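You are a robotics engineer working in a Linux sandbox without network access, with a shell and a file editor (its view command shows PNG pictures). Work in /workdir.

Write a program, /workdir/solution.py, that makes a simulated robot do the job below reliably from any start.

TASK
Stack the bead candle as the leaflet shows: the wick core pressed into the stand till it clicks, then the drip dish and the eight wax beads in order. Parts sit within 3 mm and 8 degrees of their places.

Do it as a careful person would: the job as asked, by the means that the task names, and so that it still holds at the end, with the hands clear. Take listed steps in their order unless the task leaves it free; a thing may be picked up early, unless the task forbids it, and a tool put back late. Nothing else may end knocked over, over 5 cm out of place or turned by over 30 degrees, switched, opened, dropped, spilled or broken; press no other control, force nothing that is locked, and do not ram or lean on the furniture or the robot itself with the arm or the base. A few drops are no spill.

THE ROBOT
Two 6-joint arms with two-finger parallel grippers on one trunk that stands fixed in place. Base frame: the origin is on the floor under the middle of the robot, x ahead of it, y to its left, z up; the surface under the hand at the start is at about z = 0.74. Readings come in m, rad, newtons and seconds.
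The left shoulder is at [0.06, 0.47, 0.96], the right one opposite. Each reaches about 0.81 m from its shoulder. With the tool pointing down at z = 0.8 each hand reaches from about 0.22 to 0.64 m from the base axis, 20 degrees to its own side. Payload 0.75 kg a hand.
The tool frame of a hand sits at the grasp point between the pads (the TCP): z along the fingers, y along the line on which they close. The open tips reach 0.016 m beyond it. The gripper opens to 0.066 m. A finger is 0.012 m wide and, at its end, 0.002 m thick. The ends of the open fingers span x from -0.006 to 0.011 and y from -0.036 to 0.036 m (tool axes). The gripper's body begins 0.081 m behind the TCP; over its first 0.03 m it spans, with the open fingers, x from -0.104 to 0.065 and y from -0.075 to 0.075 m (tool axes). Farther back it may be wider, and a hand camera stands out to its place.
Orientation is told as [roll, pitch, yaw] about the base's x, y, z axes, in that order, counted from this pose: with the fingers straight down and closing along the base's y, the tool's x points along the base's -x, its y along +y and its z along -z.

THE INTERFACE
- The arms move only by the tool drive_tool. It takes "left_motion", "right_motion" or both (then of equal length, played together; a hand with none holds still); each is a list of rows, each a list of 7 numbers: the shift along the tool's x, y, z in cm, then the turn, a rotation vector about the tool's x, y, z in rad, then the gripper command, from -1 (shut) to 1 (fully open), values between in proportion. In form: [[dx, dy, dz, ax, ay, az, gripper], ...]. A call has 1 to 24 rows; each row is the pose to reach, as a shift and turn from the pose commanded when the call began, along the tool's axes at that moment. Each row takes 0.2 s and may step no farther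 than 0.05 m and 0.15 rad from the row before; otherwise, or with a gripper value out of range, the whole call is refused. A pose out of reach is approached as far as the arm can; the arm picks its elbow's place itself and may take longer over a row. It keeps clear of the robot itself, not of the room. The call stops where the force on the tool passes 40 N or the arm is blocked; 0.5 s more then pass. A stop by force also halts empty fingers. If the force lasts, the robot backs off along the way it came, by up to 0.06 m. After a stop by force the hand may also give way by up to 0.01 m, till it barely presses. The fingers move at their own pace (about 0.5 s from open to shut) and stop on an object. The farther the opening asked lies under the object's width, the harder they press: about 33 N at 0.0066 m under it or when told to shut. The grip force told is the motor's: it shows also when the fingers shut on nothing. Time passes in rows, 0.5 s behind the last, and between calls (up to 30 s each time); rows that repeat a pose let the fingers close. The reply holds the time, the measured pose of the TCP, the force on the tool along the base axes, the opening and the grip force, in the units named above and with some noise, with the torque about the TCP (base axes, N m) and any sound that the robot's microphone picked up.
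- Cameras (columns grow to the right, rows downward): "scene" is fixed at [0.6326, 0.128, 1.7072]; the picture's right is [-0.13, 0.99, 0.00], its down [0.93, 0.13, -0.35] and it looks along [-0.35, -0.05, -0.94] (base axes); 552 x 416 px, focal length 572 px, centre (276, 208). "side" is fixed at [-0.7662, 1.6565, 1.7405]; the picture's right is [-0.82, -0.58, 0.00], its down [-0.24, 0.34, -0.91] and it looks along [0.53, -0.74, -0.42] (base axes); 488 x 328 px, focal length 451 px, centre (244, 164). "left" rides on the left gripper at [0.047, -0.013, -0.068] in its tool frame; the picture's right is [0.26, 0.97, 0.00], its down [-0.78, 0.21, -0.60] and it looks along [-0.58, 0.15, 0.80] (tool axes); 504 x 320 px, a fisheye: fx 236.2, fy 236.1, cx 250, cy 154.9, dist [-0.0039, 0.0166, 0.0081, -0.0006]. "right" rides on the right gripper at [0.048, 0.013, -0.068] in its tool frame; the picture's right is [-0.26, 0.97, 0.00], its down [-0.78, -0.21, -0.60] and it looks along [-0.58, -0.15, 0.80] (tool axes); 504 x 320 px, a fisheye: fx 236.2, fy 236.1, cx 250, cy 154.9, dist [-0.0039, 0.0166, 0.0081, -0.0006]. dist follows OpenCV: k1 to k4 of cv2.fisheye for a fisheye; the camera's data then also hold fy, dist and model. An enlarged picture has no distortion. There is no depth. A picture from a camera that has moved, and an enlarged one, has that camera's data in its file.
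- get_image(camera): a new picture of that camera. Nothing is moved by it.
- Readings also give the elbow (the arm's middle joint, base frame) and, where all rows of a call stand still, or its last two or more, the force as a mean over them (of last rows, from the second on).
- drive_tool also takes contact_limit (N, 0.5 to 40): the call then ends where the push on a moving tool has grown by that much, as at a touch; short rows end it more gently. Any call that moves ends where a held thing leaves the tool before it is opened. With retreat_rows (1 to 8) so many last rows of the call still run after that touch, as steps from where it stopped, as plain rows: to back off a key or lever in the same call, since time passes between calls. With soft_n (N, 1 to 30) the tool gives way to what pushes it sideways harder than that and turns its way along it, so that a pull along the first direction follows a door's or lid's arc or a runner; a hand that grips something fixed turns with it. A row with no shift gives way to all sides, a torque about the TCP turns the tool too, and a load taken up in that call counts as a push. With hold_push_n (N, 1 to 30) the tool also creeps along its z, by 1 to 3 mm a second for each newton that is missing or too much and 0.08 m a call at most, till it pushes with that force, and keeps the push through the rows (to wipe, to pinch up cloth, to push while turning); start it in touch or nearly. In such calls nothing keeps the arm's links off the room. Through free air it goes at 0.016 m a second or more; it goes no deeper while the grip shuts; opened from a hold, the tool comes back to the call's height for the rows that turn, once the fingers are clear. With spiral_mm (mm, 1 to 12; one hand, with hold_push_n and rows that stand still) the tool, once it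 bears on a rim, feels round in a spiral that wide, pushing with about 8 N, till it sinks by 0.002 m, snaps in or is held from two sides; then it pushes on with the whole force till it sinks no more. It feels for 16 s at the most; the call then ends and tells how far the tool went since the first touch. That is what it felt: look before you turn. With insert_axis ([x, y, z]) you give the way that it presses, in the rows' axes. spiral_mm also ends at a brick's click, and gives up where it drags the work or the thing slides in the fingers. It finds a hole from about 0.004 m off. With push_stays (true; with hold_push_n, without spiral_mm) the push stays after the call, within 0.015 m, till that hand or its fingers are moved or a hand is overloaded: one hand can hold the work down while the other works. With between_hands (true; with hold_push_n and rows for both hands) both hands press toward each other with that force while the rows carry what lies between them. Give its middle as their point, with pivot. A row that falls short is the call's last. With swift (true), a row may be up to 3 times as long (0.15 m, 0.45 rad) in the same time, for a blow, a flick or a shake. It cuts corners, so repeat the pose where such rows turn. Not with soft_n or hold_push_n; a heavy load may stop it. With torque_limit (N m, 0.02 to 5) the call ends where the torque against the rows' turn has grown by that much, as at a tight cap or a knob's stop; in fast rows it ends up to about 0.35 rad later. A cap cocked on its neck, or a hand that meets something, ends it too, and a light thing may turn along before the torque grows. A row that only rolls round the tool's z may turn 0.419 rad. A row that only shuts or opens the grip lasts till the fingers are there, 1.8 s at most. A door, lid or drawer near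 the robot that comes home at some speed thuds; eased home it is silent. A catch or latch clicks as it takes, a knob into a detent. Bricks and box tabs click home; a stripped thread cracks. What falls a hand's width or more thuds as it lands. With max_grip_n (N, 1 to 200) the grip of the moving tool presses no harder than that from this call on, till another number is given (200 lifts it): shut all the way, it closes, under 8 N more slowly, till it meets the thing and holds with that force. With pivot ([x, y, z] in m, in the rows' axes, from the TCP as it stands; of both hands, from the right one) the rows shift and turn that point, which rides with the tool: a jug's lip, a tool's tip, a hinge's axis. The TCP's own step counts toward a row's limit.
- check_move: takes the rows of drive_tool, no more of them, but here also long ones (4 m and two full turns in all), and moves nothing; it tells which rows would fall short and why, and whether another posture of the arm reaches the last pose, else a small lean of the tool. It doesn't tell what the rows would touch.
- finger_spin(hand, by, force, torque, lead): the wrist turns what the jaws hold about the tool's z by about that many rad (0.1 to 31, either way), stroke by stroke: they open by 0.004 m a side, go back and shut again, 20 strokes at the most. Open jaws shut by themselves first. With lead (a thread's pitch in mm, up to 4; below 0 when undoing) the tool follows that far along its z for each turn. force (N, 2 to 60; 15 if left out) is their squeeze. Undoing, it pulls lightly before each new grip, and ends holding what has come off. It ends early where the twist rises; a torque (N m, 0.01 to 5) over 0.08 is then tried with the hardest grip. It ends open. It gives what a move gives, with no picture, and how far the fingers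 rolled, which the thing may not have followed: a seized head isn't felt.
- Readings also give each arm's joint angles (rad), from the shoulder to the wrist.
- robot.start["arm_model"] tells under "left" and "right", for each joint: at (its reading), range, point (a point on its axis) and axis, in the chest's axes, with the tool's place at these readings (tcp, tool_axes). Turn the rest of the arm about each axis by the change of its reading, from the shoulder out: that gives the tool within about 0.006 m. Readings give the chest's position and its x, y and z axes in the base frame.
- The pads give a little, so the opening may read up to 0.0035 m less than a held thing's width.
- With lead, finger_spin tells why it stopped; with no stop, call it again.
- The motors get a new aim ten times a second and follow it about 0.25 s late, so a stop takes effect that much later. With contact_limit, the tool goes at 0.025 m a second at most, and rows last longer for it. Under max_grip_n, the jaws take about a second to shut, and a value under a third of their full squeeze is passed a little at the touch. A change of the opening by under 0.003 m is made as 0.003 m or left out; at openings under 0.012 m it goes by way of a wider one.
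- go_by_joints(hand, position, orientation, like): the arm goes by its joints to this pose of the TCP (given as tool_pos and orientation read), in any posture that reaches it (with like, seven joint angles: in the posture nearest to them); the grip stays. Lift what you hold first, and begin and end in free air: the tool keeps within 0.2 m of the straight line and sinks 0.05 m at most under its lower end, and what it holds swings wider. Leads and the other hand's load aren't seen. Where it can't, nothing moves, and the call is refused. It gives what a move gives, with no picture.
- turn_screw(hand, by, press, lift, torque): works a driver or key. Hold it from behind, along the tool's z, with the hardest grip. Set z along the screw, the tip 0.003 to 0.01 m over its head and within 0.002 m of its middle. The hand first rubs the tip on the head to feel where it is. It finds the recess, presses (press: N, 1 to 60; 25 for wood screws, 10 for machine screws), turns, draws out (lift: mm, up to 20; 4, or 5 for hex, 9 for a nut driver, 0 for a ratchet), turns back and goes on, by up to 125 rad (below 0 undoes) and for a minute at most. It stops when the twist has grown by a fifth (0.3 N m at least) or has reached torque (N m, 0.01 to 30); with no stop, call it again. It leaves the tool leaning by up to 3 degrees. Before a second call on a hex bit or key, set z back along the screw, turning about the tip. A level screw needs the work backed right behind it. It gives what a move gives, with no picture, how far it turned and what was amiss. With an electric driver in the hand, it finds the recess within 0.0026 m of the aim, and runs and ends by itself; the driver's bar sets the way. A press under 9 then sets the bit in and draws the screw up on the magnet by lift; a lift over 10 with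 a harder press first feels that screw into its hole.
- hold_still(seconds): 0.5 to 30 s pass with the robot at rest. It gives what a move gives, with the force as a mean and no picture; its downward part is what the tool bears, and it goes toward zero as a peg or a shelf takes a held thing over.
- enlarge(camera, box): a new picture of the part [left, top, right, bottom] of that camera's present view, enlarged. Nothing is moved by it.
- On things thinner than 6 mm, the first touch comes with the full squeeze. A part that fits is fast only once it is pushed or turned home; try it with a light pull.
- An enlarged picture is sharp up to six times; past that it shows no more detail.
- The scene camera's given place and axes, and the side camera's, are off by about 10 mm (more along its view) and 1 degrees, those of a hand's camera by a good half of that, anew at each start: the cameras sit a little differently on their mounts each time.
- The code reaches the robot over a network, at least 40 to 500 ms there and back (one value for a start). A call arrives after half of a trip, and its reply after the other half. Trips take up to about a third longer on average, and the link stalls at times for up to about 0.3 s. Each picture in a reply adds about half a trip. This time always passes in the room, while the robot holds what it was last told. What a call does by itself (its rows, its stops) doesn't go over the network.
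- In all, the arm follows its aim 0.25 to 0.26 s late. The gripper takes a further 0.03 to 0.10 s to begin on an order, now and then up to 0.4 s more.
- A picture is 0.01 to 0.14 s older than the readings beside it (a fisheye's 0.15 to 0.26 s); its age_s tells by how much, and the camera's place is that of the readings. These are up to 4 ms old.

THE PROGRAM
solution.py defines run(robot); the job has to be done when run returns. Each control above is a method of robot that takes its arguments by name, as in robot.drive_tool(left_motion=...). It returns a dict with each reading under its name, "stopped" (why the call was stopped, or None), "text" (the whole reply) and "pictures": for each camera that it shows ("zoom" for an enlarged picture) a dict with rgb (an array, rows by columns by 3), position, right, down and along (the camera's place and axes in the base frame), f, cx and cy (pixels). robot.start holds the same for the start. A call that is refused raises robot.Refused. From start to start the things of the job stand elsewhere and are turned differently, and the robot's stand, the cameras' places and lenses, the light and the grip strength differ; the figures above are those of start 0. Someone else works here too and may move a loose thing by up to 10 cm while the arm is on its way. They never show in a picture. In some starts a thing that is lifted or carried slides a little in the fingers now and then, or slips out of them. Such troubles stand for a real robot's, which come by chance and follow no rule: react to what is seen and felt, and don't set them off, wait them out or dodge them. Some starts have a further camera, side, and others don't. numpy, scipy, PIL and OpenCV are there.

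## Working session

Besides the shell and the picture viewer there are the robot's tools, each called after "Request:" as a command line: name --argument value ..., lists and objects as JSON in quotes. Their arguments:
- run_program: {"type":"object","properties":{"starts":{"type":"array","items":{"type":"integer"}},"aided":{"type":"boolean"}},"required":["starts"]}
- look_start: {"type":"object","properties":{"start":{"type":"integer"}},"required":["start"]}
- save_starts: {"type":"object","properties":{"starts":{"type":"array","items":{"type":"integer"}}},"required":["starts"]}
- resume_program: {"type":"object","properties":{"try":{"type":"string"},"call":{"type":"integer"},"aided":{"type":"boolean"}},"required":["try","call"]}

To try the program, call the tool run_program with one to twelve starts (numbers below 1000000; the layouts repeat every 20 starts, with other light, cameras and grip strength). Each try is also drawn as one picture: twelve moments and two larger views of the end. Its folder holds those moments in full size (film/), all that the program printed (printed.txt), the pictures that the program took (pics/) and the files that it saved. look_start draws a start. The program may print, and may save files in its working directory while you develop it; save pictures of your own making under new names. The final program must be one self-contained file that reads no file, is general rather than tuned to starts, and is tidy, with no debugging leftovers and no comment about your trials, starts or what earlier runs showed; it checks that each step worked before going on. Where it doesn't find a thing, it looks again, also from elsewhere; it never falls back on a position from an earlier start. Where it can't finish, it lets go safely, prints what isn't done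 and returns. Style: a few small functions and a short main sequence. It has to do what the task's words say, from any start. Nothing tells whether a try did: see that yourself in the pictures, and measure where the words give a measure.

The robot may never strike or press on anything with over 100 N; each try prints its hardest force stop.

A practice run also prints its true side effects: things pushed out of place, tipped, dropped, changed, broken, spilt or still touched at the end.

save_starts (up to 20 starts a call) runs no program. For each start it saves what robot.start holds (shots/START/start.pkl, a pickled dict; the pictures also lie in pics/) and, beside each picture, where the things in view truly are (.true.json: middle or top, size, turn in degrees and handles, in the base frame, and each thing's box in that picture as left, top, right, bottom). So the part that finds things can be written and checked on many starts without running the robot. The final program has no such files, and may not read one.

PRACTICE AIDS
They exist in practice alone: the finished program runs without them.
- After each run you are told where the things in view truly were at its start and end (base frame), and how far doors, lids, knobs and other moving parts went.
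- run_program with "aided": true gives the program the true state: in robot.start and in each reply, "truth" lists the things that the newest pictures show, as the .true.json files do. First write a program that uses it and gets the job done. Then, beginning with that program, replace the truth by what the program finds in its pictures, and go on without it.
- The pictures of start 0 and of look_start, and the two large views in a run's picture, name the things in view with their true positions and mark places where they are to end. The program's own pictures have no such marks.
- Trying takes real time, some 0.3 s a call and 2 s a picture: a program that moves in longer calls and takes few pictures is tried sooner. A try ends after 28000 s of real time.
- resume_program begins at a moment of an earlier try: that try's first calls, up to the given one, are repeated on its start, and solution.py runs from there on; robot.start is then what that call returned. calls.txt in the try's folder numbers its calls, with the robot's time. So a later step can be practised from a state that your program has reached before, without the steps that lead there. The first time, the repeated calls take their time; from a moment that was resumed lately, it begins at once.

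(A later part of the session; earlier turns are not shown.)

View /tmp/m.png

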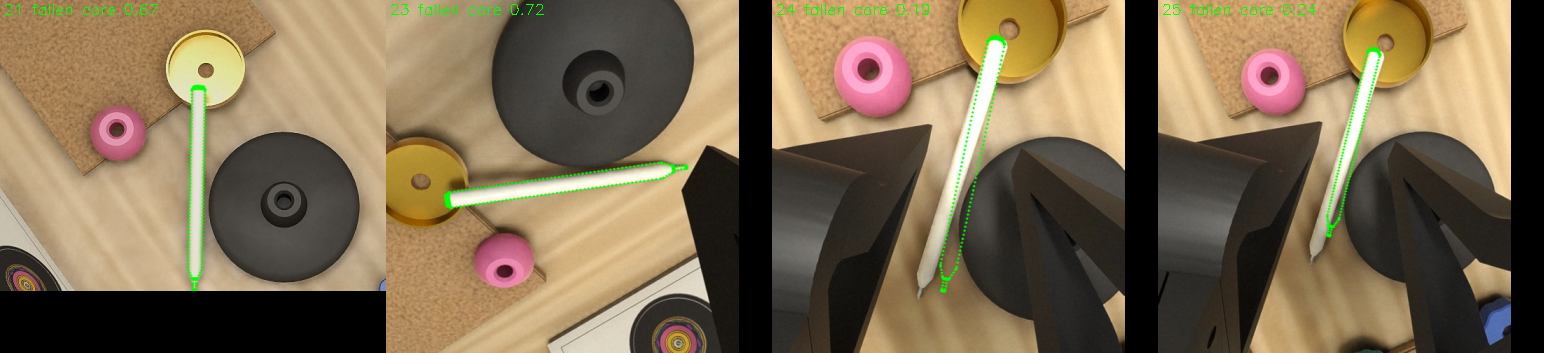

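```bash
cd /workdir && ls && cat build.sh && wc -l src/*.py && cat src/a_geom.py src/b_fit.py
```

```text
__pycache__
build.sh
dev
pics
runs
shots
show.py
solution.py
src
src_v2
src_v3
start0
tq.sh
tr.sh
cd /workdir; if [ "$1" = final ]; then cat src/*.py > solution.py; else cat src/*.py $@ dev/dbg.py > solution.py; fi; python3 -m py_compile solution.py && wc solution.py
  192 src/a_geom.py
  100 src/b_fit.py
  161 src/c_camera.py
  285 src/d_hand.py
  157 src/e_table.py
  197 src/f_job.py
 1092 total
"""Stack the bead candle: press the wick core into the stand, then thread the dish and the eight beads.

The scene camera tells roughly where things lie. Each grasp and each insertion is then steered by the
hand's own camera, by fitting the known outline of a part to an enlarged picture.
"""
from collections import namedtuple
from contextlib import suppress
from itertools import product

import cv2
import numpy as np
from scipy import ndimage
from scipy.optimize import least_squares
from scipy.spatial.transform import Rotation

MM = 0.001
DEG = np.pi / 180
UP = np.array([0.0, 0.0, 1.0])
TABLE = 0.74
ORDER = ["dish", "fluted", "flat", "round", "six-sided", "drum", "flower", "cone", "small"]


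class Trouble(Exception):
    """A step did not work."""


# ---------------------------------------------------------------- geometry

def unit(vector):
    return vector / (np.linalg.norm(vector, axis=-1, keepdims=True) + 1e-12)


def turn(vector):
    return Rotation.from_rotvec(vector).as_matrix()


def turn_vector(matrix):
    return Rotation.from_matrix(matrix).as_rotvec()


def angle_between(a, b):
    return np.arccos(np.clip(unit(a) @ unit(b), -1, 1))


def level_distance(a, b):
    return np.linalg.norm((a - b)[..., :2], axis=-1)


def swing(a, b):
    """The smallest turn that takes direction a to direction b."""
    return turn(unit(np.cross(a, b)) * angle_between(a, b))


def attitude(heading, lean):
    """Tool axes with the fingers leaning from straight down toward a compass heading."""
    return turn(heading * UP) @ turn([0, -lean, 0]) @ np.diag([-1.0, 1.0, -1.0])


class Pose(namedtuple("Pose", "place axes")):
    @property
    def axis(self):
        return self.axes[:, 2]

    def carry(self, points):
        return self.place + points @ self.axes.T

    def shifted(self, shift):
        return Pose(self.place + shift, self.axes)

    def along(self, distance):
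        return self.shifted(self.axis * distance)

    def at_height(self, height):
        return self.shifted((height - self.place[2]) * UP)

    def turned(self, matrix, pivot):
        return Pose(pivot, matrix) @ self.shifted(-pivot)

    def inverse(self):
        return Pose(-self.place @ self.axes, self.axes.T)

    def __matmul__(self, other):
        return Pose(self.carry(other.place), self.axes @ other.axes)


# ---------------------------------------------------------------- shapes

class Shape:
    """A turned part: a closed (radius, height) profile in mm, with lobes or flats round it.

    Its origin is the middle of its foot. Only edges at heights within span are looked for.
    """

    def __init__(self, profile, lobes=0, depth=0.0, span=(0, 200)):
        corners = np.array(profile, float) * MM
        self.radius, self.height = corners.max(0)
        self.widest_at = corners[corners[:, 0] > self.radius - 0.5 * MM, 1].mean()
        self.lobes, self.depth = lobes, depth
        solid = cv2.fillPoly(np.zeros((1000, 300), np.uint8), [np.int32(np.round(corners * 5000))], 1)
        self.solid = cv2.erode(solid, np.ones((3, 3)), borderValue=0)
        rings = np.vstack([np.linspace(a, b, int(np.linalg.norm(b - a) / (2.5 * MM)) + 2)[:-1]
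                           for a, b in zip(corners, np.roll(corners, -1, 0))])
        angle = np.linspace(0, 2 * np.pi, 97)[:-1]
        radius = rings[:, :1] * self.waist(angle)
        self.mesh = np.dstack([radius * np.cos(angle), radius * np.sin(angle), rings[:, 1:] + 0 * angle])
        self.steps = [np.roll(self.mesh, -1, axis) - self.mesh for axis in (0, 1)]
        self.normals = unit(np.cross(self.steps[1] + np.roll(self.steps[1], -1, 0), self.steps[0]))
        self.sharp = (self.normals * np.roll(self.normals, 1, 0)).sum(2) < 0.86
        self.wanted = abs(self.mesh[..., 2] / MM - np.mean(span)) <= np.ptp(span) / 2 + 0.01
        self.points = self.mesh[:, ::8][self.wanted[:, ::8]]
        self.middle = self.points.mean(0)

    def lowest(self, pose):
        return pose.carry(self.points)[:, 2].min()

    def waist(self, angle):
        if self.lobes == 6:
            return np.cos(np.pi / 6) / np.cos(angle % (np.pi / 3) - np.pi / 6)
        return 1 - self.depth * (1 - np.cos(self.lobes * angle)) / 2

    def edges(self, eye):
        """Middles and spans of the creases and outlines that are seen from eye."""
        facing = (self.normals * (eye - self.mesh)).sum(2) > 0
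        below, beside = np.roll(facing, 1, 0), np.roll(facing, 1, 1)
        chosen = [self.wanted & (facing != beside), self.wanted & ((facing != below) | (self.sharp & facing))]
        spans = np.vstack([step[mask] for step, mask in zip(self.steps, chosen)])
        points = np.vstack([self.mesh[mask] for mask in chosen]) + spans / 2
        seen = ~self.hides(points, eye)
        return points[seen], spans[seen]

    def hides(self, points, eye):
        way = points[:, None] + unit(eye - points)[:, None] * np.geomspace(MM, 0.1, 40)[:, None]
        x, y, z = way.transpose(2, 0, 1) * 5000
        radius = np.hypot(x, y) / self.waist(np.arctan2(y, x))
        return self.solid[np.clip(z + 0.5, 0, 999).astype(int), np.clip(radius + 0.5, 1, 299).astype(int)].any(1)


class Fingers:
    """The ends of the two fingers, as wedges; the origin is midway between their tips."""
    lobes = 0

    def __init__(self, opening):
        rims = ((0, 4.95, (0.1, 2.1), 0), (-3.3, 16.2, (4.1, 19.7), -40))
        wedge = np.array([(x + half * s, y, z) for x, half, ys, z in rims for y in ys for s in (-1, 1)]) * MM
        self.wedges = [(wedge + [0, opening / 2, 0]) * [1, side, 1] for side in (-1, 1)]
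        self.points = np.vstack([wedge[:4] for wedge in self.wedges] + [[0, 0, -0.04]])
        self.middle = np.zeros(3)

    def edges(self, eye):
        lines = []
        for wedge in self.wedges:
            rays = wedge - eye
            hull = cv2.convexHull(np.float32(rays[:, :2] / rays[:, 2:]), returnPoints=False).ravel()
            lines += [np.linspace(wedge[i], wedge[j], 31) for i, j in zip(hull, np.roll(hull, 1)) if min(i, j) < 4]
        spans = np.diff(lines, axis=1)
        return (np.array(lines)[:, 1:] - spans / 2).reshape(-1, 3), spans.reshape(-1, 3)


def bead(outside, lobes=0, depth=0.0):
    height = outside[-1][1]
    bore, mouth = np.array([5.35, 7.5]) / (np.cos(np.pi / 6) if lobes == 6 else 1)
    return Shape([(bore, 2), (mouth, 0), *outside, (mouth, height), (bore, height - 2)], lobes, depth)


def bevelled(radius, height, bevel):
    return [(radius - bevel, 0), (radius, bevel), (radius, height - bevel), (radius - bevel, height)]


CORE_LENGTH = 152 * MM
TAPER = [(5, 136.8), (2, 144), (1, 144), (1, 152), (0, 152)]
CORE_PROFILE = [(0, 0), (3.8, 0), (5, 2), *TAPER]
CORE_FOOT = Shape(CORE_PROFILE, span=(0, 30))
CORE_TIP = Shape(CORE_PROFILE, span=(110, 152))
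STAND_PROFILE = [(0, 0), (55, 0), (55, 11), (17, 15.4), (12, 34), (7.7, 34), (5.2, 31.3), (5.2, 16), (0, 16)]
STAND = Shape(STAND_PROFILE)
SHAPES = {
    "stand": Shape(STAND_PROFILE, span=(0, 11)),
    "core": Shape([(0, 0), (12.2, 0), (12.2, 22), (5, 22), *TAPER], span=(0, 70)),  # in its holder
    "fallen core": Shape(CORE_PROFILE),
    "dish": Shape([(6, 0), (28.6, 0), (29, 11), (27.3, 11), (27.5, 2.7), (6, 2.7)]),
    "fluted": bead(bevelled(25.5, 16, 2), 16, 0.034),
    "flat": bead([(21.5, 0), (23, 0.9), (23, 9.1), (21.5, 10)]),
    "round": bead([(10, 0), (14.2, 1.4), (16, 2.8), (18.5, 5.5), (19.6, 8.2), (20, 11),
                   (19.6, 13.8), (18.4, 16.5), (15.9, 19.2), (14, 20.6), (10, 22)]),
    "six-sided": bead(bevelled(26, 14, 1.5), 6),
    "drum": bead(bevelled(17, 14, 2.5)),
    "flower": bead(bevelled(22, 10, 1), 8, 0.077),
    "cone": bead([(19.2, 0), (20, 1), (20, 7.2), (17, 12.9), (12.5, 18)]),
    "small": bead(bevelled(14, 12, 2)),
}


# ---------------------------------------------------------------- fitting shapes to pictures

class View:
    """A picture and the pose of the camera that took it."""

    def __init__(self, picture, camera):
        self.rgb, self.camera, self.fisheye = picture["rgb"], camera, "dist" in picture
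        self.f, self.centre = picture["f"], np.array([picture["cx"], picture["cy"]]) - 0.5
        self.size = np.array(self.rgb.shape[1::-1])
        log = np.log(self.rgb.astype(np.float32) + 12)
        self.tones = cv2.GaussianBlur(2 * log - 1.4 * log.mean(2, keepdims=True), (0, 0), 1.2)

    def pixels(self, points):
        local = (points - self.camera.place) @ self.camera.axes
        if self.fisheye:
            return self.centre + self.f * unit(local[..., :2]) * np.arccos(unit(local)[..., 2:])
        return self.centre + self.f * local[..., :2] / np.maximum(local[..., 2:], MM)

    def outline(self, shape, pose):
        """Points on the shape's edges, with their pixels, normals and lengths in the picture."""
        points, spans = shape.edges(pose.inverse().carry(self.camera.place))
        along = self.pixels(pose.carry(points + spans / 2)) - self.pixels(pose.carry(points - spans / 2))
        points = pose.carry(points)
        return points, self.pixels(points), unit(along)[:, ::-1] * [1, -1], np.linalg.norm(along, axis=1)


def sample(image, pixels):
    return cv2.remap(image, pixels.astype(np.float32), None, cv2.INTER_LINEAR, borderMode=cv2.BORDER_REPLICATE)


def slide(view, shape, poses, slack, shrink=3):
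    """Each pose slid across the picture, by up to slack, to where its edges match; best first."""
    small = cv2.resize(view.tones, None, fx=1 / shrink, fy=1 / shrink, interpolation=cv2.INTER_AREA)
    slope = (cv2.Scharr(small, -1, 1, 0) + 1j * cv2.Scharr(small, -1, 0, 1)) / 32
    field = (slope ** 2).sum(2) / ((abs(slope) ** 2).sum(2) + 0.03 ** 2)
    field = cv2.GaussianBlur(np.dstack([field.real, field.imag]).astype(np.float32), (0, 0), 0.8)
    found = []
    for pose in poses:
        points, pixels, normals, lengths = view.outline(shape, pose)
        metres = shrink * ((points.mean(0) - view.camera.place) @ view.camera.axis) / view.f
        reach = int(slack / metres) + 1
        cells = np.round((pixels + 0.5) / shrink - 0.5).astype(int)
        near = ((cells > -reach) & (cells < view.size / shrink + reach)).all(1)
        if not near.any():
            continue
        low = cells[near].min(0)
        size = cells[near].max(0) - low + 1
        votes = (lengths * (normals @ [1, 1j]) ** 2)[near] / lengths[near].sum()
        stencil = np.zeros((size[1], size[0], 2), np.float32)
        np.add.at(stencil, tuple((cells[near] - low).T[::-1]), np.c_[votes.real, votes.imag])
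        window = cv2.warpAffine(field, np.c_[np.eye(2), reach - low], (size + 2 * reach).tolist())
        _, score, _, spot = cv2.minMaxLoc(cv2.matchTemplate(window, stencil, cv2.TM_CCORR))
        found.append((score, pose.shifted(view.camera.axes[:, :2] @ (np.array(spot) - reach) * metres)))
    return [pose for _, pose in sorted(found, key=lambda entry: -entry[0])]


def edge_gaps(image, pixels, normals, width):
    """How far along each normal the likeliest edge lies, and how clear it is (0 to 1)."""
    offsets = np.arange(-int(2 * width) - 2, int(2 * width) + 3)
    spots = pixels[:, None] + offsets[:, None] * normals[:, None]
    aside = 2 * normals[:, None, ::-1] * [1, -1]
    strips = [sample(image, spots + k * aside) for k in (-1, 0, 1)]
    across = np.linalg.norm(np.gradient(sum(strips) / 3, axis=1), axis=2)
    along = np.linalg.norm(strips[2] - strips[0], axis=2)[:, 1:-1] / 4
    before, here, after = across[:, :-2], across[:, 1:-1], across[:, 2:]
    gaps = offsets[1:-1] + np.clip(0.5 * (after - before) / np.maximum(2 * here - before - after, 1e-9), -1, 1)
    clear = (here >= before) * (here > after) * here / (here + 3 * along + 0.012) * np.exp(-0.5 * (gaps / width) ** 2)
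    best = np.arange(len(pixels)), clear.argmax(1)
    return gaps[best], clear[best]


def refine(view, shape, pose, stiffness):
    """Pull the shape's edges onto the picture's; stiffness resists turning. Gives the match (0 to 1) and the pose."""
    first = pose.axes
    prior = np.repeat([1e5, stiffness], 3)
    for width in (6, 5, 4, 3, 2.5, 2, 1.5, 1.5, 1.5):
        points, pixels, normals, lengths = view.outline(shape, pose)
        lengths = lengths * ((pixels > 3) & (pixels < view.size - 4)).all(1)
        gaps, clear = edge_gaps(view.tones, pixels, normals, width)
        middle = points.mean(0)
        moves = [*np.eye(3), *(np.cross(axis, points - middle) for axis in np.eye(3))]
        rates = np.array([((view.pixels(points + 1e-5 * move) - pixels) * normals).sum(1) * 1e5 for move in moves])
        weighted = rates * lengths * clear
        pull = prior * np.r_[0, 0, 0, turn_vector(first @ pose.axes.T)]
        step = np.linalg.solve(weighted @ rates.T + np.diag(prior), weighted @ gaps + pull)
        pose = pose.turned(turn(step[3:]), middle).shifted(step[:3])
    return (clear @ lengths) / (lengths.sum() + 20), pose


def fit(view, shape, guesses, slack, stiffness=100.0):
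    """The match and pose of the shape in the view, within about slack of one of the guesses."""
    ray = guesses[0].carry(shape.middle) - view.camera.place
    steps = int(min(slack, 0.025) / np.linalg.norm(ray) / 0.03 + 0.3)
    spins = np.arange(0, 360 / shape.lobes, 11.5) * DEG if shape.lobes else [0]
    poses = [Pose(guess.place + ray * 0.03 * step, guess.axes @ turn(spin * UP))
             for guess in guesses for step in range(-steps, steps + 1) for spin in spins]
    fits = [refine(view, shape, pose, stiffness) for pose in slide(view, shape, poses, slack)[:5]]
    return max(fits, key=lambda entry: entry[0], default=(0.0, guesses[0]))
```

```bash
cd /workdir && cat src/c_camera.py src/d_hand.py
```

```text
# ---------------------------------------------------------------- finding things by colour

CELL = 2 * MM
GRID = np.dstack(np.meshgrid(np.arange(0.16, 0.68, CELL), np.arange(-0.46, 0.66, CELL), [TABLE], indexing="ij"))
PATCH = np.dstack(np.mgrid[-36:37, -36:37]) @ [CELL, 1j * CELL]
TO_TINTS = np.array([[1, 0, 0.117], [-1, 1, 0.117], [0, -1, 0.117]])
# From gleam to shade, against the table's wood: log red over green, log green over blue, lightness.
TINTS = {
    "table": [(-0.02, -0.04, 0.035), (0.1, 0.12, -0.09)],
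    "stand": [(-0.12, -0.21, -0.23), (-0.12, -0.22, -0.5)],
    "core": [(-0.09, -0.13, 0.08), (-0.05, -0.05, -0.05)],
    "fallen core": [(-0.22, -0.32, 0.15), (-0.18, -0.22, 0.12)],
    "dish": [(-0.2, -0.28, 0.15), (-0.07, 0.4, 0.06), (0.05, 0.7, -0.13), (0.27, 1.0, -0.38)],
    "fluted": [(-0.45, -0.25, 0.05), (-1.0, -0.28, -0.1)],
    "flat": [(0.22, 0.1, 0.02), (0.45, 0.8, -0.14)],
    "round": [(-0.16, -0.15, 0.12), (-0.09, -0.08, 0.035)],
    "six-sided": [(0.05, -0.55, 0.05), (0.22, -0.85, -0.1)],
    "drum": [(0.05, -0.15, -0.05), (0.33, 0.13, -0.32)],
    "flower": [(-0.25, -0.5, 0.0), (-0.6, -0.9, -0.18)],
    "cone": [(0.2, -0.42, 0.07), (0.55, -0.55, -0.035)],
    "small": [(-0.08, 0.2, 0.08), (0.03, 0.9, -0.09)],
}


def ring(inner, outer):
    """A filter that takes the mean over a ring."""
    inside = (abs(PATCH) >= inner) & (abs(PATCH) < outer)
    return inside / inside.sum()


def strip(heading, aside):
    """A filter that takes the mean over a strip as long as the core."""
    inside = abs((PATCH * np.exp(-1j * heading)).imag - aside) < 4 * MM
    return inside / inside.sum()


def lying(place, heading):
    """The pose of a core that lies with its middle at place."""
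    return Pose(place, attitude(heading, 90 * DEG)).along(-CORE_LENGTH / 2)


class Chart:
    """A picture laid flat on the table."""

    def __init__(self, view):
        self.view = view
        tints = np.float32(np.log(view.rgb + 8.0) @ TO_TINTS)
        flat = self.lay(tints, 0)
        wood = flat[(flat > [0.08, 0.15, 1.5]).all(2)]
        self.tints = tints - (np.median(wood, axis=0) if len(wood) else 0)
        misses = {name: np.min([self.miss(*np.float32(pair)) for pair in zip(shades, shades[1:])], axis=0)
                  for name, shades in TINTS.items()}
        least = np.min(list(misses.values()), axis=0)
        self.likeness = {name: np.exp((0.8 * least - miss) / 0.12 ** 2) for name, miss in misses.items()}

    def miss(self, gleam, shade):
        """For each pixel, the squared distance of its tint from a range of tints."""
        tints, span = self.tints - gleam, shade - gleam
        return ((tints - np.clip(tints @ span / (span @ span), 0, 1)[..., None] * span) ** 2).sum(2)

    def lay(self, image, height):
        return cv2.remap(image, np.float32(self.view.pixels(GRID + height * UP)), None, cv2.INTER_LINEAR)

    def guesses(self, name):
        """Poses on the table that the thing may have, the likeliest first."""
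        likeness, radius = self.likeness[name], SHAPES[name].radius
        flat, around = self.lay(likeness, 15 * MM), ring(radius, radius + 12 * MM)
        if name == "fallen core":
            headings = np.arange(0, 180, 4) * DEG
            strips = ([cv2.filter2D(flat, -1, strip(heading, aside)) for aside in (0, -0.012, 0.012)] for heading in headings)
            ridges = np.dstack([middle - np.maximum(*sides) for middle, *sides in strips])
            return [lying(GRID[cell], headings[ridges[cell].argmax()]) for cell in self.peaks(ridges.max(2), around)]
        if name == "core":
            shaft = np.mean([self.lay(likeness, height * MM) for height in range(35, 150, 10)], axis=0)
            score = cv2.filter2D(shaft, -1, ring(0, 4 * MM) - ring(8 * MM, 16 * MM))
        else:
            score = cv2.filter2D(flat, -1, ring(max(5 * MM, radius - 24 * MM), radius) - around)
        return [Pose(GRID[cell], np.eye(3)) for cell in self.peaks(score, around)]

    def peaks(self, score, around):
        """The cells with the best scores, of those that have bare table around them."""
        score = score * (0.15 + cv2.filter2D(self.lay(self.likeness["table"], 15 * MM), -1, around))
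        peaks = (score == ndimage.maximum_filter(score, 21)) & (score > 0.05)
        return sorted(zip(*peaks.nonzero()), key=lambda cell: -score[cell])[:4]


# ---------------------------------------------------------------- a camera

# Matches that are enough: for a thing known to be there, for one that is sought, and for a rod, which any edge resembles.
FAIR, SURE, STRICT = 0.38, 0.48, 0.65
WAYS = np.array([turn(heading * DEG * UP)[0] for heading in range(0, 360, 15)])
TILTS = [turn(tilt * DEG * way) for tilt in (20, 40) for way in WAYS[::3]]
ON_EDGE = [turn(tilt * DEG * way) for tilt in (65, 90) for way in WAYS[::2]]
SWIVELS = [turn((about + by) * DEG * UP) for about in (0, 180) for by in range(-6, 7, 2)]


def camera_pose(picture):
    axes = np.array([picture["right"], picture["down"], picture["along"]], float).T
    return Pose(np.array(picture["position"], float), turn(turn_vector(axes)))


class Camera:
    def __init__(self, robot, name):
        self.robot, self.name = robot, name
        self.lens = robot.start["pictures"][name]
        self.eye = camera_pose(self.lens)
        self.offset = np.zeros(3)  # from where the scene camera sees a thing to where this one does

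    def viewpoint(self):
        return self.eye

    def chart(self):
        viewpoint = self.viewpoint()
        return Chart(View(self.robot.get_image(camera=self.name)["pictures"][self.name], viewpoint))

    def enlarge(self, points, slack):
        """A new, enlarged view of the points, with slack round them; None if they are out of sight."""
        whole = View(self.lens, self.viewpoint())
        pixels = whole.pixels(points)
        margin = whole.f * slack / np.linalg.norm(points.mean(0) - whole.camera.place) + 3
        middle, half = (pixels.min(0) + pixels.max(0)) / 2, np.maximum(np.ptp(pixels, axis=0) / 2 + margin, 34)
        low, high = np.clip(middle - half, 0, whole.size), np.clip(middle + half, 0, whole.size)
        if (high - low).min() < 20:
            return None
        reply = self.robot.enlarge(camera=self.name, box=[int(side) for side in (*low, *high)])
        return View(reply["pictures"]["zoom"], whole.camera)

    def look(self, shape, guess, slack, stiffness=100.0, turns=(), needed=FAIR):
        """The pose of the shape near the guess, or None. In doubt, the guess is also tried in the given turns."""
        view = self.enlarge(guess.carry(shape.points), slack)
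        if not view:
            return None
        fits = [fit(view, shape, [guess], slack, stiffness)]
        if turns and (needed > FAIR or fits[0][0] < SURE):
            fits.append(fit(view, shape, [guess.turned(by, guess.carry(shape.middle)) for by in turns], slack, stiffness))
        match, pose = max(fits, key=lambda entry: entry[0])
        return pose if match > needed else None

    def find_near(self, name, guess, expected=True):
        """The pose of a thing on the table near the guess, or None. What only looks like it fits at a wrong distance."""
        shape = SHAPES[name]
        guess = guess.shifted((TABLE + (name != "stand") * 7 * MM + self.offset[2] - shape.lowest(guess)) * UP)
        if name in ORDER:
            pose = self.look(shape, guess, 0.025, 100.0, TILTS, SURE) or self.look(shape, guess, 0.035, 100.0, ON_EDGE, 0.57)
        elif name == "fallen core":
            pose = self.look(shape, guess, 0.025, 1e3, SWIVELS, SURE if expected else STRICT)
        else:
            pose = self.look(shape, guess, 0.025, 1e4, (), SURE)
        if not pose:
            return None
        ray = pose.carry(shape.middle) - self.eye.place
        stretch = (shape.lowest(guess) - shape.lowest(pose)) / ray[2]
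        if abs(stretch) > 0.06 + 0.02 / np.linalg.norm(ray):
            return None
        return pose.shifted(ray * stretch) if self.name == "scene" else pose

    def find(self, name, chart):
        """The pose of a thing anywhere on the chart, or None."""
        return next(filter(None, (self.find_near(name, guess, expected=False) for guess in chart.guesses(name))), None)


# ---------------------------------------------------------------- a hand

WIDE = 0.066
ARM = 0.606  # from the shoulder to the wrist, when stretched
TCP, TIPS = np.array([0.0, 0.0, 0.2]), np.array([0.006, 0.0, 0.216])  # from the wrist, in the tool's axes
CRUISE = 0.955

# The wrist's place about the shoulder, and the tool's angles. With no tilt the fingers lie in the arm's plane,
# and the wrist can pass through its straight position without spinning.
Polar = namedtuple("Polar", "bearing radius height lean tilt roll")
PARK = Polar(0.0, 0.16, 1.235, 0.2, 0.0, 0.0)


class Hand(Camera):
    """One arm with its camera. Its pose is that of the point between the fingertips, with the tool's axes."""

    def __init__(self, robot, name):
        super().__init__(robot, name)
        self.shoulder = np.add(robot.start["arm_model"][name]["point"][1], robot.start["chest position"])
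        self.reply = robot.start
        self.errors = np.zeros(3)  # of the wrist's readings: bend, twist of the forearm, roll
        self.mount = self.pose.inverse() @ self.eye
        self.command = self.measured
        self.opening = WIDE
        self.held = None  # the pose of the held part, in the hand's frame
        self.taken_at = None
        self.tried = []  # the part and lean of each grasp so far
        self.parked = self.fingers_found = self.clicked = False

    # ---- kinematics

    def reading(self, name):
        return np.array(self.reply[f"{self.name}_{name}"], float)

    @property
    def measured(self):
        axes = Rotation.from_euler("xyz", self.reading("orientation")).as_matrix() @ attitude(0, 0)
        return self.to_polar(Pose(self.reading("tool_pos") - axes @ TCP, axes))

    @property
    def pose(self):
        return self.pose_at(self.measured)

    def bearing(self, place):
        return np.arctan2(*(place - self.shoulder)[1::-1])

    def stretch(self, polar):
        return np.hypot(polar.radius, polar.height - self.shoulder[2]) / ARM

    def to_polar(self, wrist):
        bearing = self.bearing(wrist.place)
        angles = Rotation.from_matrix(attitude(bearing, 0).T @ wrist.axes).as_euler("YXZ") * [-1, 1, 1]
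        return Polar(bearing, level_distance(wrist.place, self.shoulder), wrist.place[2], *angles)

    def wrist_at(self, polar):
        bearing, radius, height, lean, *angles = polar
        return Pose(self.shoulder * [1, 1, 0] + turn(bearing * UP) @ [radius, 0, height],
                    attitude(bearing, lean) @ Rotation.from_euler("XZ", angles).as_matrix())

    def forearm(self, wrist):
        arm = wrist - self.shoulder
        return attitude(self.bearing(wrist), angle_between(arm, -UP) - np.arccos(min(np.linalg.norm(arm) / ARM, 1)))

    def pose_at(self, polar):
        """Where the hand truly is when its readings are these."""
        wrist, axes = self.wrist_at(polar)
        axes = turn(self.forearm(wrist)[:, 1:] @ self.errors[:2]) @ axes @ turn(self.errors[2] * UP)
        return Pose(wrist + axes @ TIPS, axes)

    def polar_for(self, pose):
        """The readings at which the hand truly has this pose."""
        wrist = pose.carry(-TIPS)
        axes = turn(-self.forearm(wrist)[:, 1:] @ self.errors[:2]) @ pose.axes @ turn(-self.errors[2] * UP)
        return self.to_polar(Pose(wrist, axes))

    def wrist_angles(self, polar):
        """The wrist's twist, bend and roll."""
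        wrist, axes = self.wrist_at(polar)
        turned = self.forearm(wrist).T @ axes
        return np.arctan2(turned[1, 2], turned[0, 2]), angle_between(turned[2], UP), np.arctan2(turned[2, 1], -turned[2, 0])

    def target(self, goal):
        """The readings to steer for: a tilt that is slight, or would spin a nearly straight wrist, is left out."""
        polar = self.polar_for(goal)
        if abs(polar.tilt) < 2.5 * DEG or self.wrist_angles(polar)[1] < 10 * DEG:
            for _ in range(3):
                polar = polar._replace(tilt=0)
                out, aside, up = (goal.place - self.pose_at(polar).place) @ turn(polar.bearing * UP)
                polar = Polar(*np.add(polar, [aside / level_distance(goal.place, self.shoulder), out, up, 0, 0, 0]))
        return polar

    def in_plane(self, pose, pivot):
        """The pose turned about the vertical till the tool has no tilt."""
        for _ in range(4):
            polar = self.polar_for(pose)
            if polar.lean > 15 * DEG:
                share = polar.radius / level_distance(pivot, self.shoulder)
                pose = pose.turned(turn(share * polar.tilt / np.sin(polar.lean) * UP), pivot)
        return pose

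    def aim(self, place, held=None):
        """The pose that stands the held part upright at place."""
        held = held or self.held
        axes = attitude(self.bearing(place), 30 * DEG)
        axes = swing(axes @ held.axis, UP) @ axes
        return self.in_plane(Pose(place - axes @ held.place, axes), place)

    # ---- moving

    def send(self, command, pace=0.035, **options):
        """Take the arm's command to new polar values, drawn in to what it can reach."""
        command = Polar(*command)
        while self.stretch(command) > 0.996 and command.radius > 0.3:
            command = command._replace(radius=command.radius - MM)
        sketch = [self.wrist_at(polar).carry(TCP) for polar in np.linspace(self.command, command, 11)]
        length = 10 * np.linalg.norm(np.diff(sketch, axis=0), axis=1).max()
        angle = abs(np.subtract(command, self.command))[[0, 3, 4, 5]].sum()
        way = np.linspace(self.command, command, int(max(length / pace, angle / 0.12)) + 2)
        tools = [self.wrist_at(polar).along(TCP[2]) for polar in way]
        for first in range(1, len(tools), 24):
            steps = [tools[first - 1].inverse() @ tool for tool in tools[first:first + 24]]
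            rows = [[*(100 * step.place), *turn_vector(step.axes), 2 * self.opening / WIDE - 1] for step in steps]
            self.order(self.robot.drive_tool, **{f"{self.name}_motion": np.array(rows).tolist()}, **options)
        self.command = command

    def order(self, control, **arguments):
        """Use one of the robot's controls and take in its reply."""
        try:
            reply = self.reply = control(**arguments)
        except self.robot.Refused as refusal:
            raise Trouble(refusal) from None
        self.clicked |= "snap" in reply["text"] or "click" in reply["text"]
        if reply["stopped"] or "out of reach" in reply["text"]:
            self.command, self.parked = self.measured, False
            raise Trouble(reply["stopped"] or f"the {self.name} arm fell short")

    def move(self, goal, pace=0.033):
        """Go to the goal through free air, to within about a centimetre. The arm sags, the more so when it rises."""
        self.parked = False
        polar = self.target(goal)
        sag = polar.radius * (0.035 if polar.height > self.measured.height - 0.02 else 0.015)
        self.send(np.add(polar, [0, 2 * MM, sag, 0, 0, 0]), pace)

    def nudge(self, goal, low=-np.inf, high=np.inf):
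        """Command the goal plus what the hand now lags behind its command, kept between low and high."""
        lag = np.clip(np.subtract(self.command, self.measured), low, high) * [1, 1, 1, 1, 0, 0]
        self.send(self.target(goal) + lag, 4 * MM)

    def glide(self, goal, stride=6 * MM, within=1.2 * MM, steer=0.015):
        """Go along the vertical through the goal in short strides, steering by no more than steer.

        Gives False where the hand comes to bear on something first.
        """
        way = np.sign(goal.place[2] - self.pose.place[2] - 4 * MM)
        lag, room = np.subtract(self.command, self.measured), np.array([2 * steer, steer, 1, 1, 1, 1])
        free, drag = self.command, max(self.reading("contact_force")[2], 1.5)
        progress, settling = stride, 0
        for _ in range(int(abs(goal.place[2] - self.pose.place[2]) / stride) + 16):
            here = self.pose.place
            left = way * (goal.place[2] - here[2])
            if left < 1.5 * MM:
                left, settling = 0, settling + 1
                if level_distance(goal.place, here) < within or settling > 4:
                    return True
            elif progress < MM:
                left = max(left, 4 * MM)
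            self.nudge(goal.at_height(here[2] + way * min(left, stride)), lag - room, lag + room)
            progress, push = way * (self.pose.place[2] - here[2]), self.reading("contact_force")[2]
            if progress > 2.5 * MM and push < drag + 2:
                free, drag = self.command, max(drag, push)
            elif (progress < MM and push > drag + 4) or push > 20:
                self.send(free)
                return False
        return False

    def push(self, goal, force):
        """Push down along the vertical through the goal till it clicks or the force is reached, then ease off."""
        lag, back = np.subtract(self.command, self.measured), unit((self.shoulder - goal.place) * [1, 1, 0])
        for _ in range(24):
            felt = self.reading("contact_force")[2]
            if self.clicked or felt > force or self.pose.place[2] < goal.place[2] - 8 * MM:
                break
            yielding = 0.1 * MM * felt * back
            self.nudge(goal.at_height(self.pose.place[2] - 5 * MM).shifted(yielding))
        self.send(self.measured._replace(tilt=0) + lag * [1, 1, 0.5, 0.5, 0, 1])

    def rise(self, height=CRUISE):
        if self.pose.place[2] < height - 0.015:
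            now = self.measured
            self.send(self.command._replace(height=now.height + height - self.pose.place[2] + 0.035 * now.radius))

    def travel(self, goal):
        """Go to the goal over the top of everything on the table. A tilt is changed only with the wrist well bent."""
        self.rise()
        polar = self.target(goal)
        if abs(polar.tilt - self.command.tilt) > 5 * DEG and max(polar.lean, self.command.lean) > 25 * DEG:
            self.send(self.command._replace(height=CRUISE + TIPS[2] + 0.01, lean=0, tilt=0))
        if goal.place[2] < CRUISE - 0.005:
            self.move(self.pose_at(polar._replace(height=polar.height + CRUISE - goal.place[2])))
        self.move(goal)

    def park(self):
        """Go out of the scene camera's way. The last stretch is by the joints, which unwinds the wrist."""
        for _ in range(0 if self.parked else 3):
            with suppress(Trouble):
                self.rise(CRUISE + 0.03)
                self.send(PARK, pace=0.045)
            with suppress(Trouble):
                self.order(self.robot.go_by_joints, hand=self.name, position=self.wrist_at(PARK).carry(TCP).tolist(),
                           orientation=[0, -PARK.lean, 0], like=[0, -0.4, 0, 2, 0, 1.3, 0])
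                self.command, self.parked = PARK, True
                return

    def grip(self, opening, force=200):
        self.opening = opening
        self.send(self.command, max_grip_n=force)

    def is_holding(self):
        return self.held and self.reading("gripper_width") > self.opening + 4 * MM

    # ---- seeing

    def viewpoint(self):
        self.send(self.command)
        self.eye = self.pose @ self.mount
        return self.eye

    def stand_off(self, place, short, lean):
        """Go to cruising height, so far short of place."""
        bearing = self.bearing(place)
        radius = np.clip(level_distance(place, self.shoulder) - short, 0.17, 0.55)
        self.travel(self.pose_at(Polar(bearing, radius - TIPS[2] * np.sin(lean), CRUISE + TIPS[2] * np.cos(lean), lean, 0, 0)))

    def overlook(self, name, seen):
        """Look from above for a thing that the scene camera has seen, and round about; gives its pose or None."""
        self.opening = WIDE
        self.stand_off(seen.place + self.offset, 0.12, 0.0)
        self.find_fingers()
        return self.find_near(name, seen.shifted(self.offset)) or self.find(name, self.chart())

    def find_fingers(self):
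        """Learn how the camera sits on the hand, from where it sees the open fingers."""
        if not self.fingers_found:
            fingers = Fingers(float(self.reading("gripper_width")))
            view = self.enlarge(self.pose.carry(fingers.points), 0.012)
            match, pose = fit(view, fingers, [self.pose], 0.02, 1e4)
            if match > 0.55:
                self.mount, self.fingers_found = pose.inverse() @ view.camera, True

    def calibrate(self, seen):
        """Learn the wrist's errors from views of the level stand, and the offset from the scene camera."""
        stand = self.overlook("stand", seen)
        if not stand:
            raise Trouble(f"the {self.name} hand does not see the stand")
        sightings = []

        def misfit(errors):
            self.errors = errors
            return np.hstack([(self.pose_at(polar) @ pose).axis[:2] for polar, pose in sightings] + [0.08 * errors])

        for short, lean in ((0.12, 0.0), (0.21, 38 * DEG)):
            self.stand_off(stand.place, short, lean)
            self.find_fingers()
            stand = self.see("stand", STAND, stand, 0.03, 1e3)
            sightings.append((self.measured, self.pose.inverse() @ stand))
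            self.errors = least_squares(misfit, self.errors).x
            stand = self.pose @ sightings[-1][1]
        self.offset = stand.place - seen.place

    def see(self, name, shape, guess, slack, stiffness=100.0):
        turns = TILTS if stiffness <= 100 else ()
        pose = self.look(shape, guess, slack, stiffness, turns) or self.look(shape, guess, 2 * slack, stiffness, turns)
        if not pose:
            raise Trouble(f"the {self.name} hand lost sight of the {name}")
        return pose

    def see_held(self, name):
        """Check that the part is still in the fingers, and learn how it sits there."""
        if not self.is_holding():
            raise Trouble(f"the {name} is not in the fingers")
        shape, stiffness = (SHAPES[name], 100.0) if name in ORDER else (CORE_FOOT, 1e5)
        pose = self.see(name, shape, self.pose @ self.held, 0.01, stiffness)
        self.held = self.pose.inverse() @ pose
```

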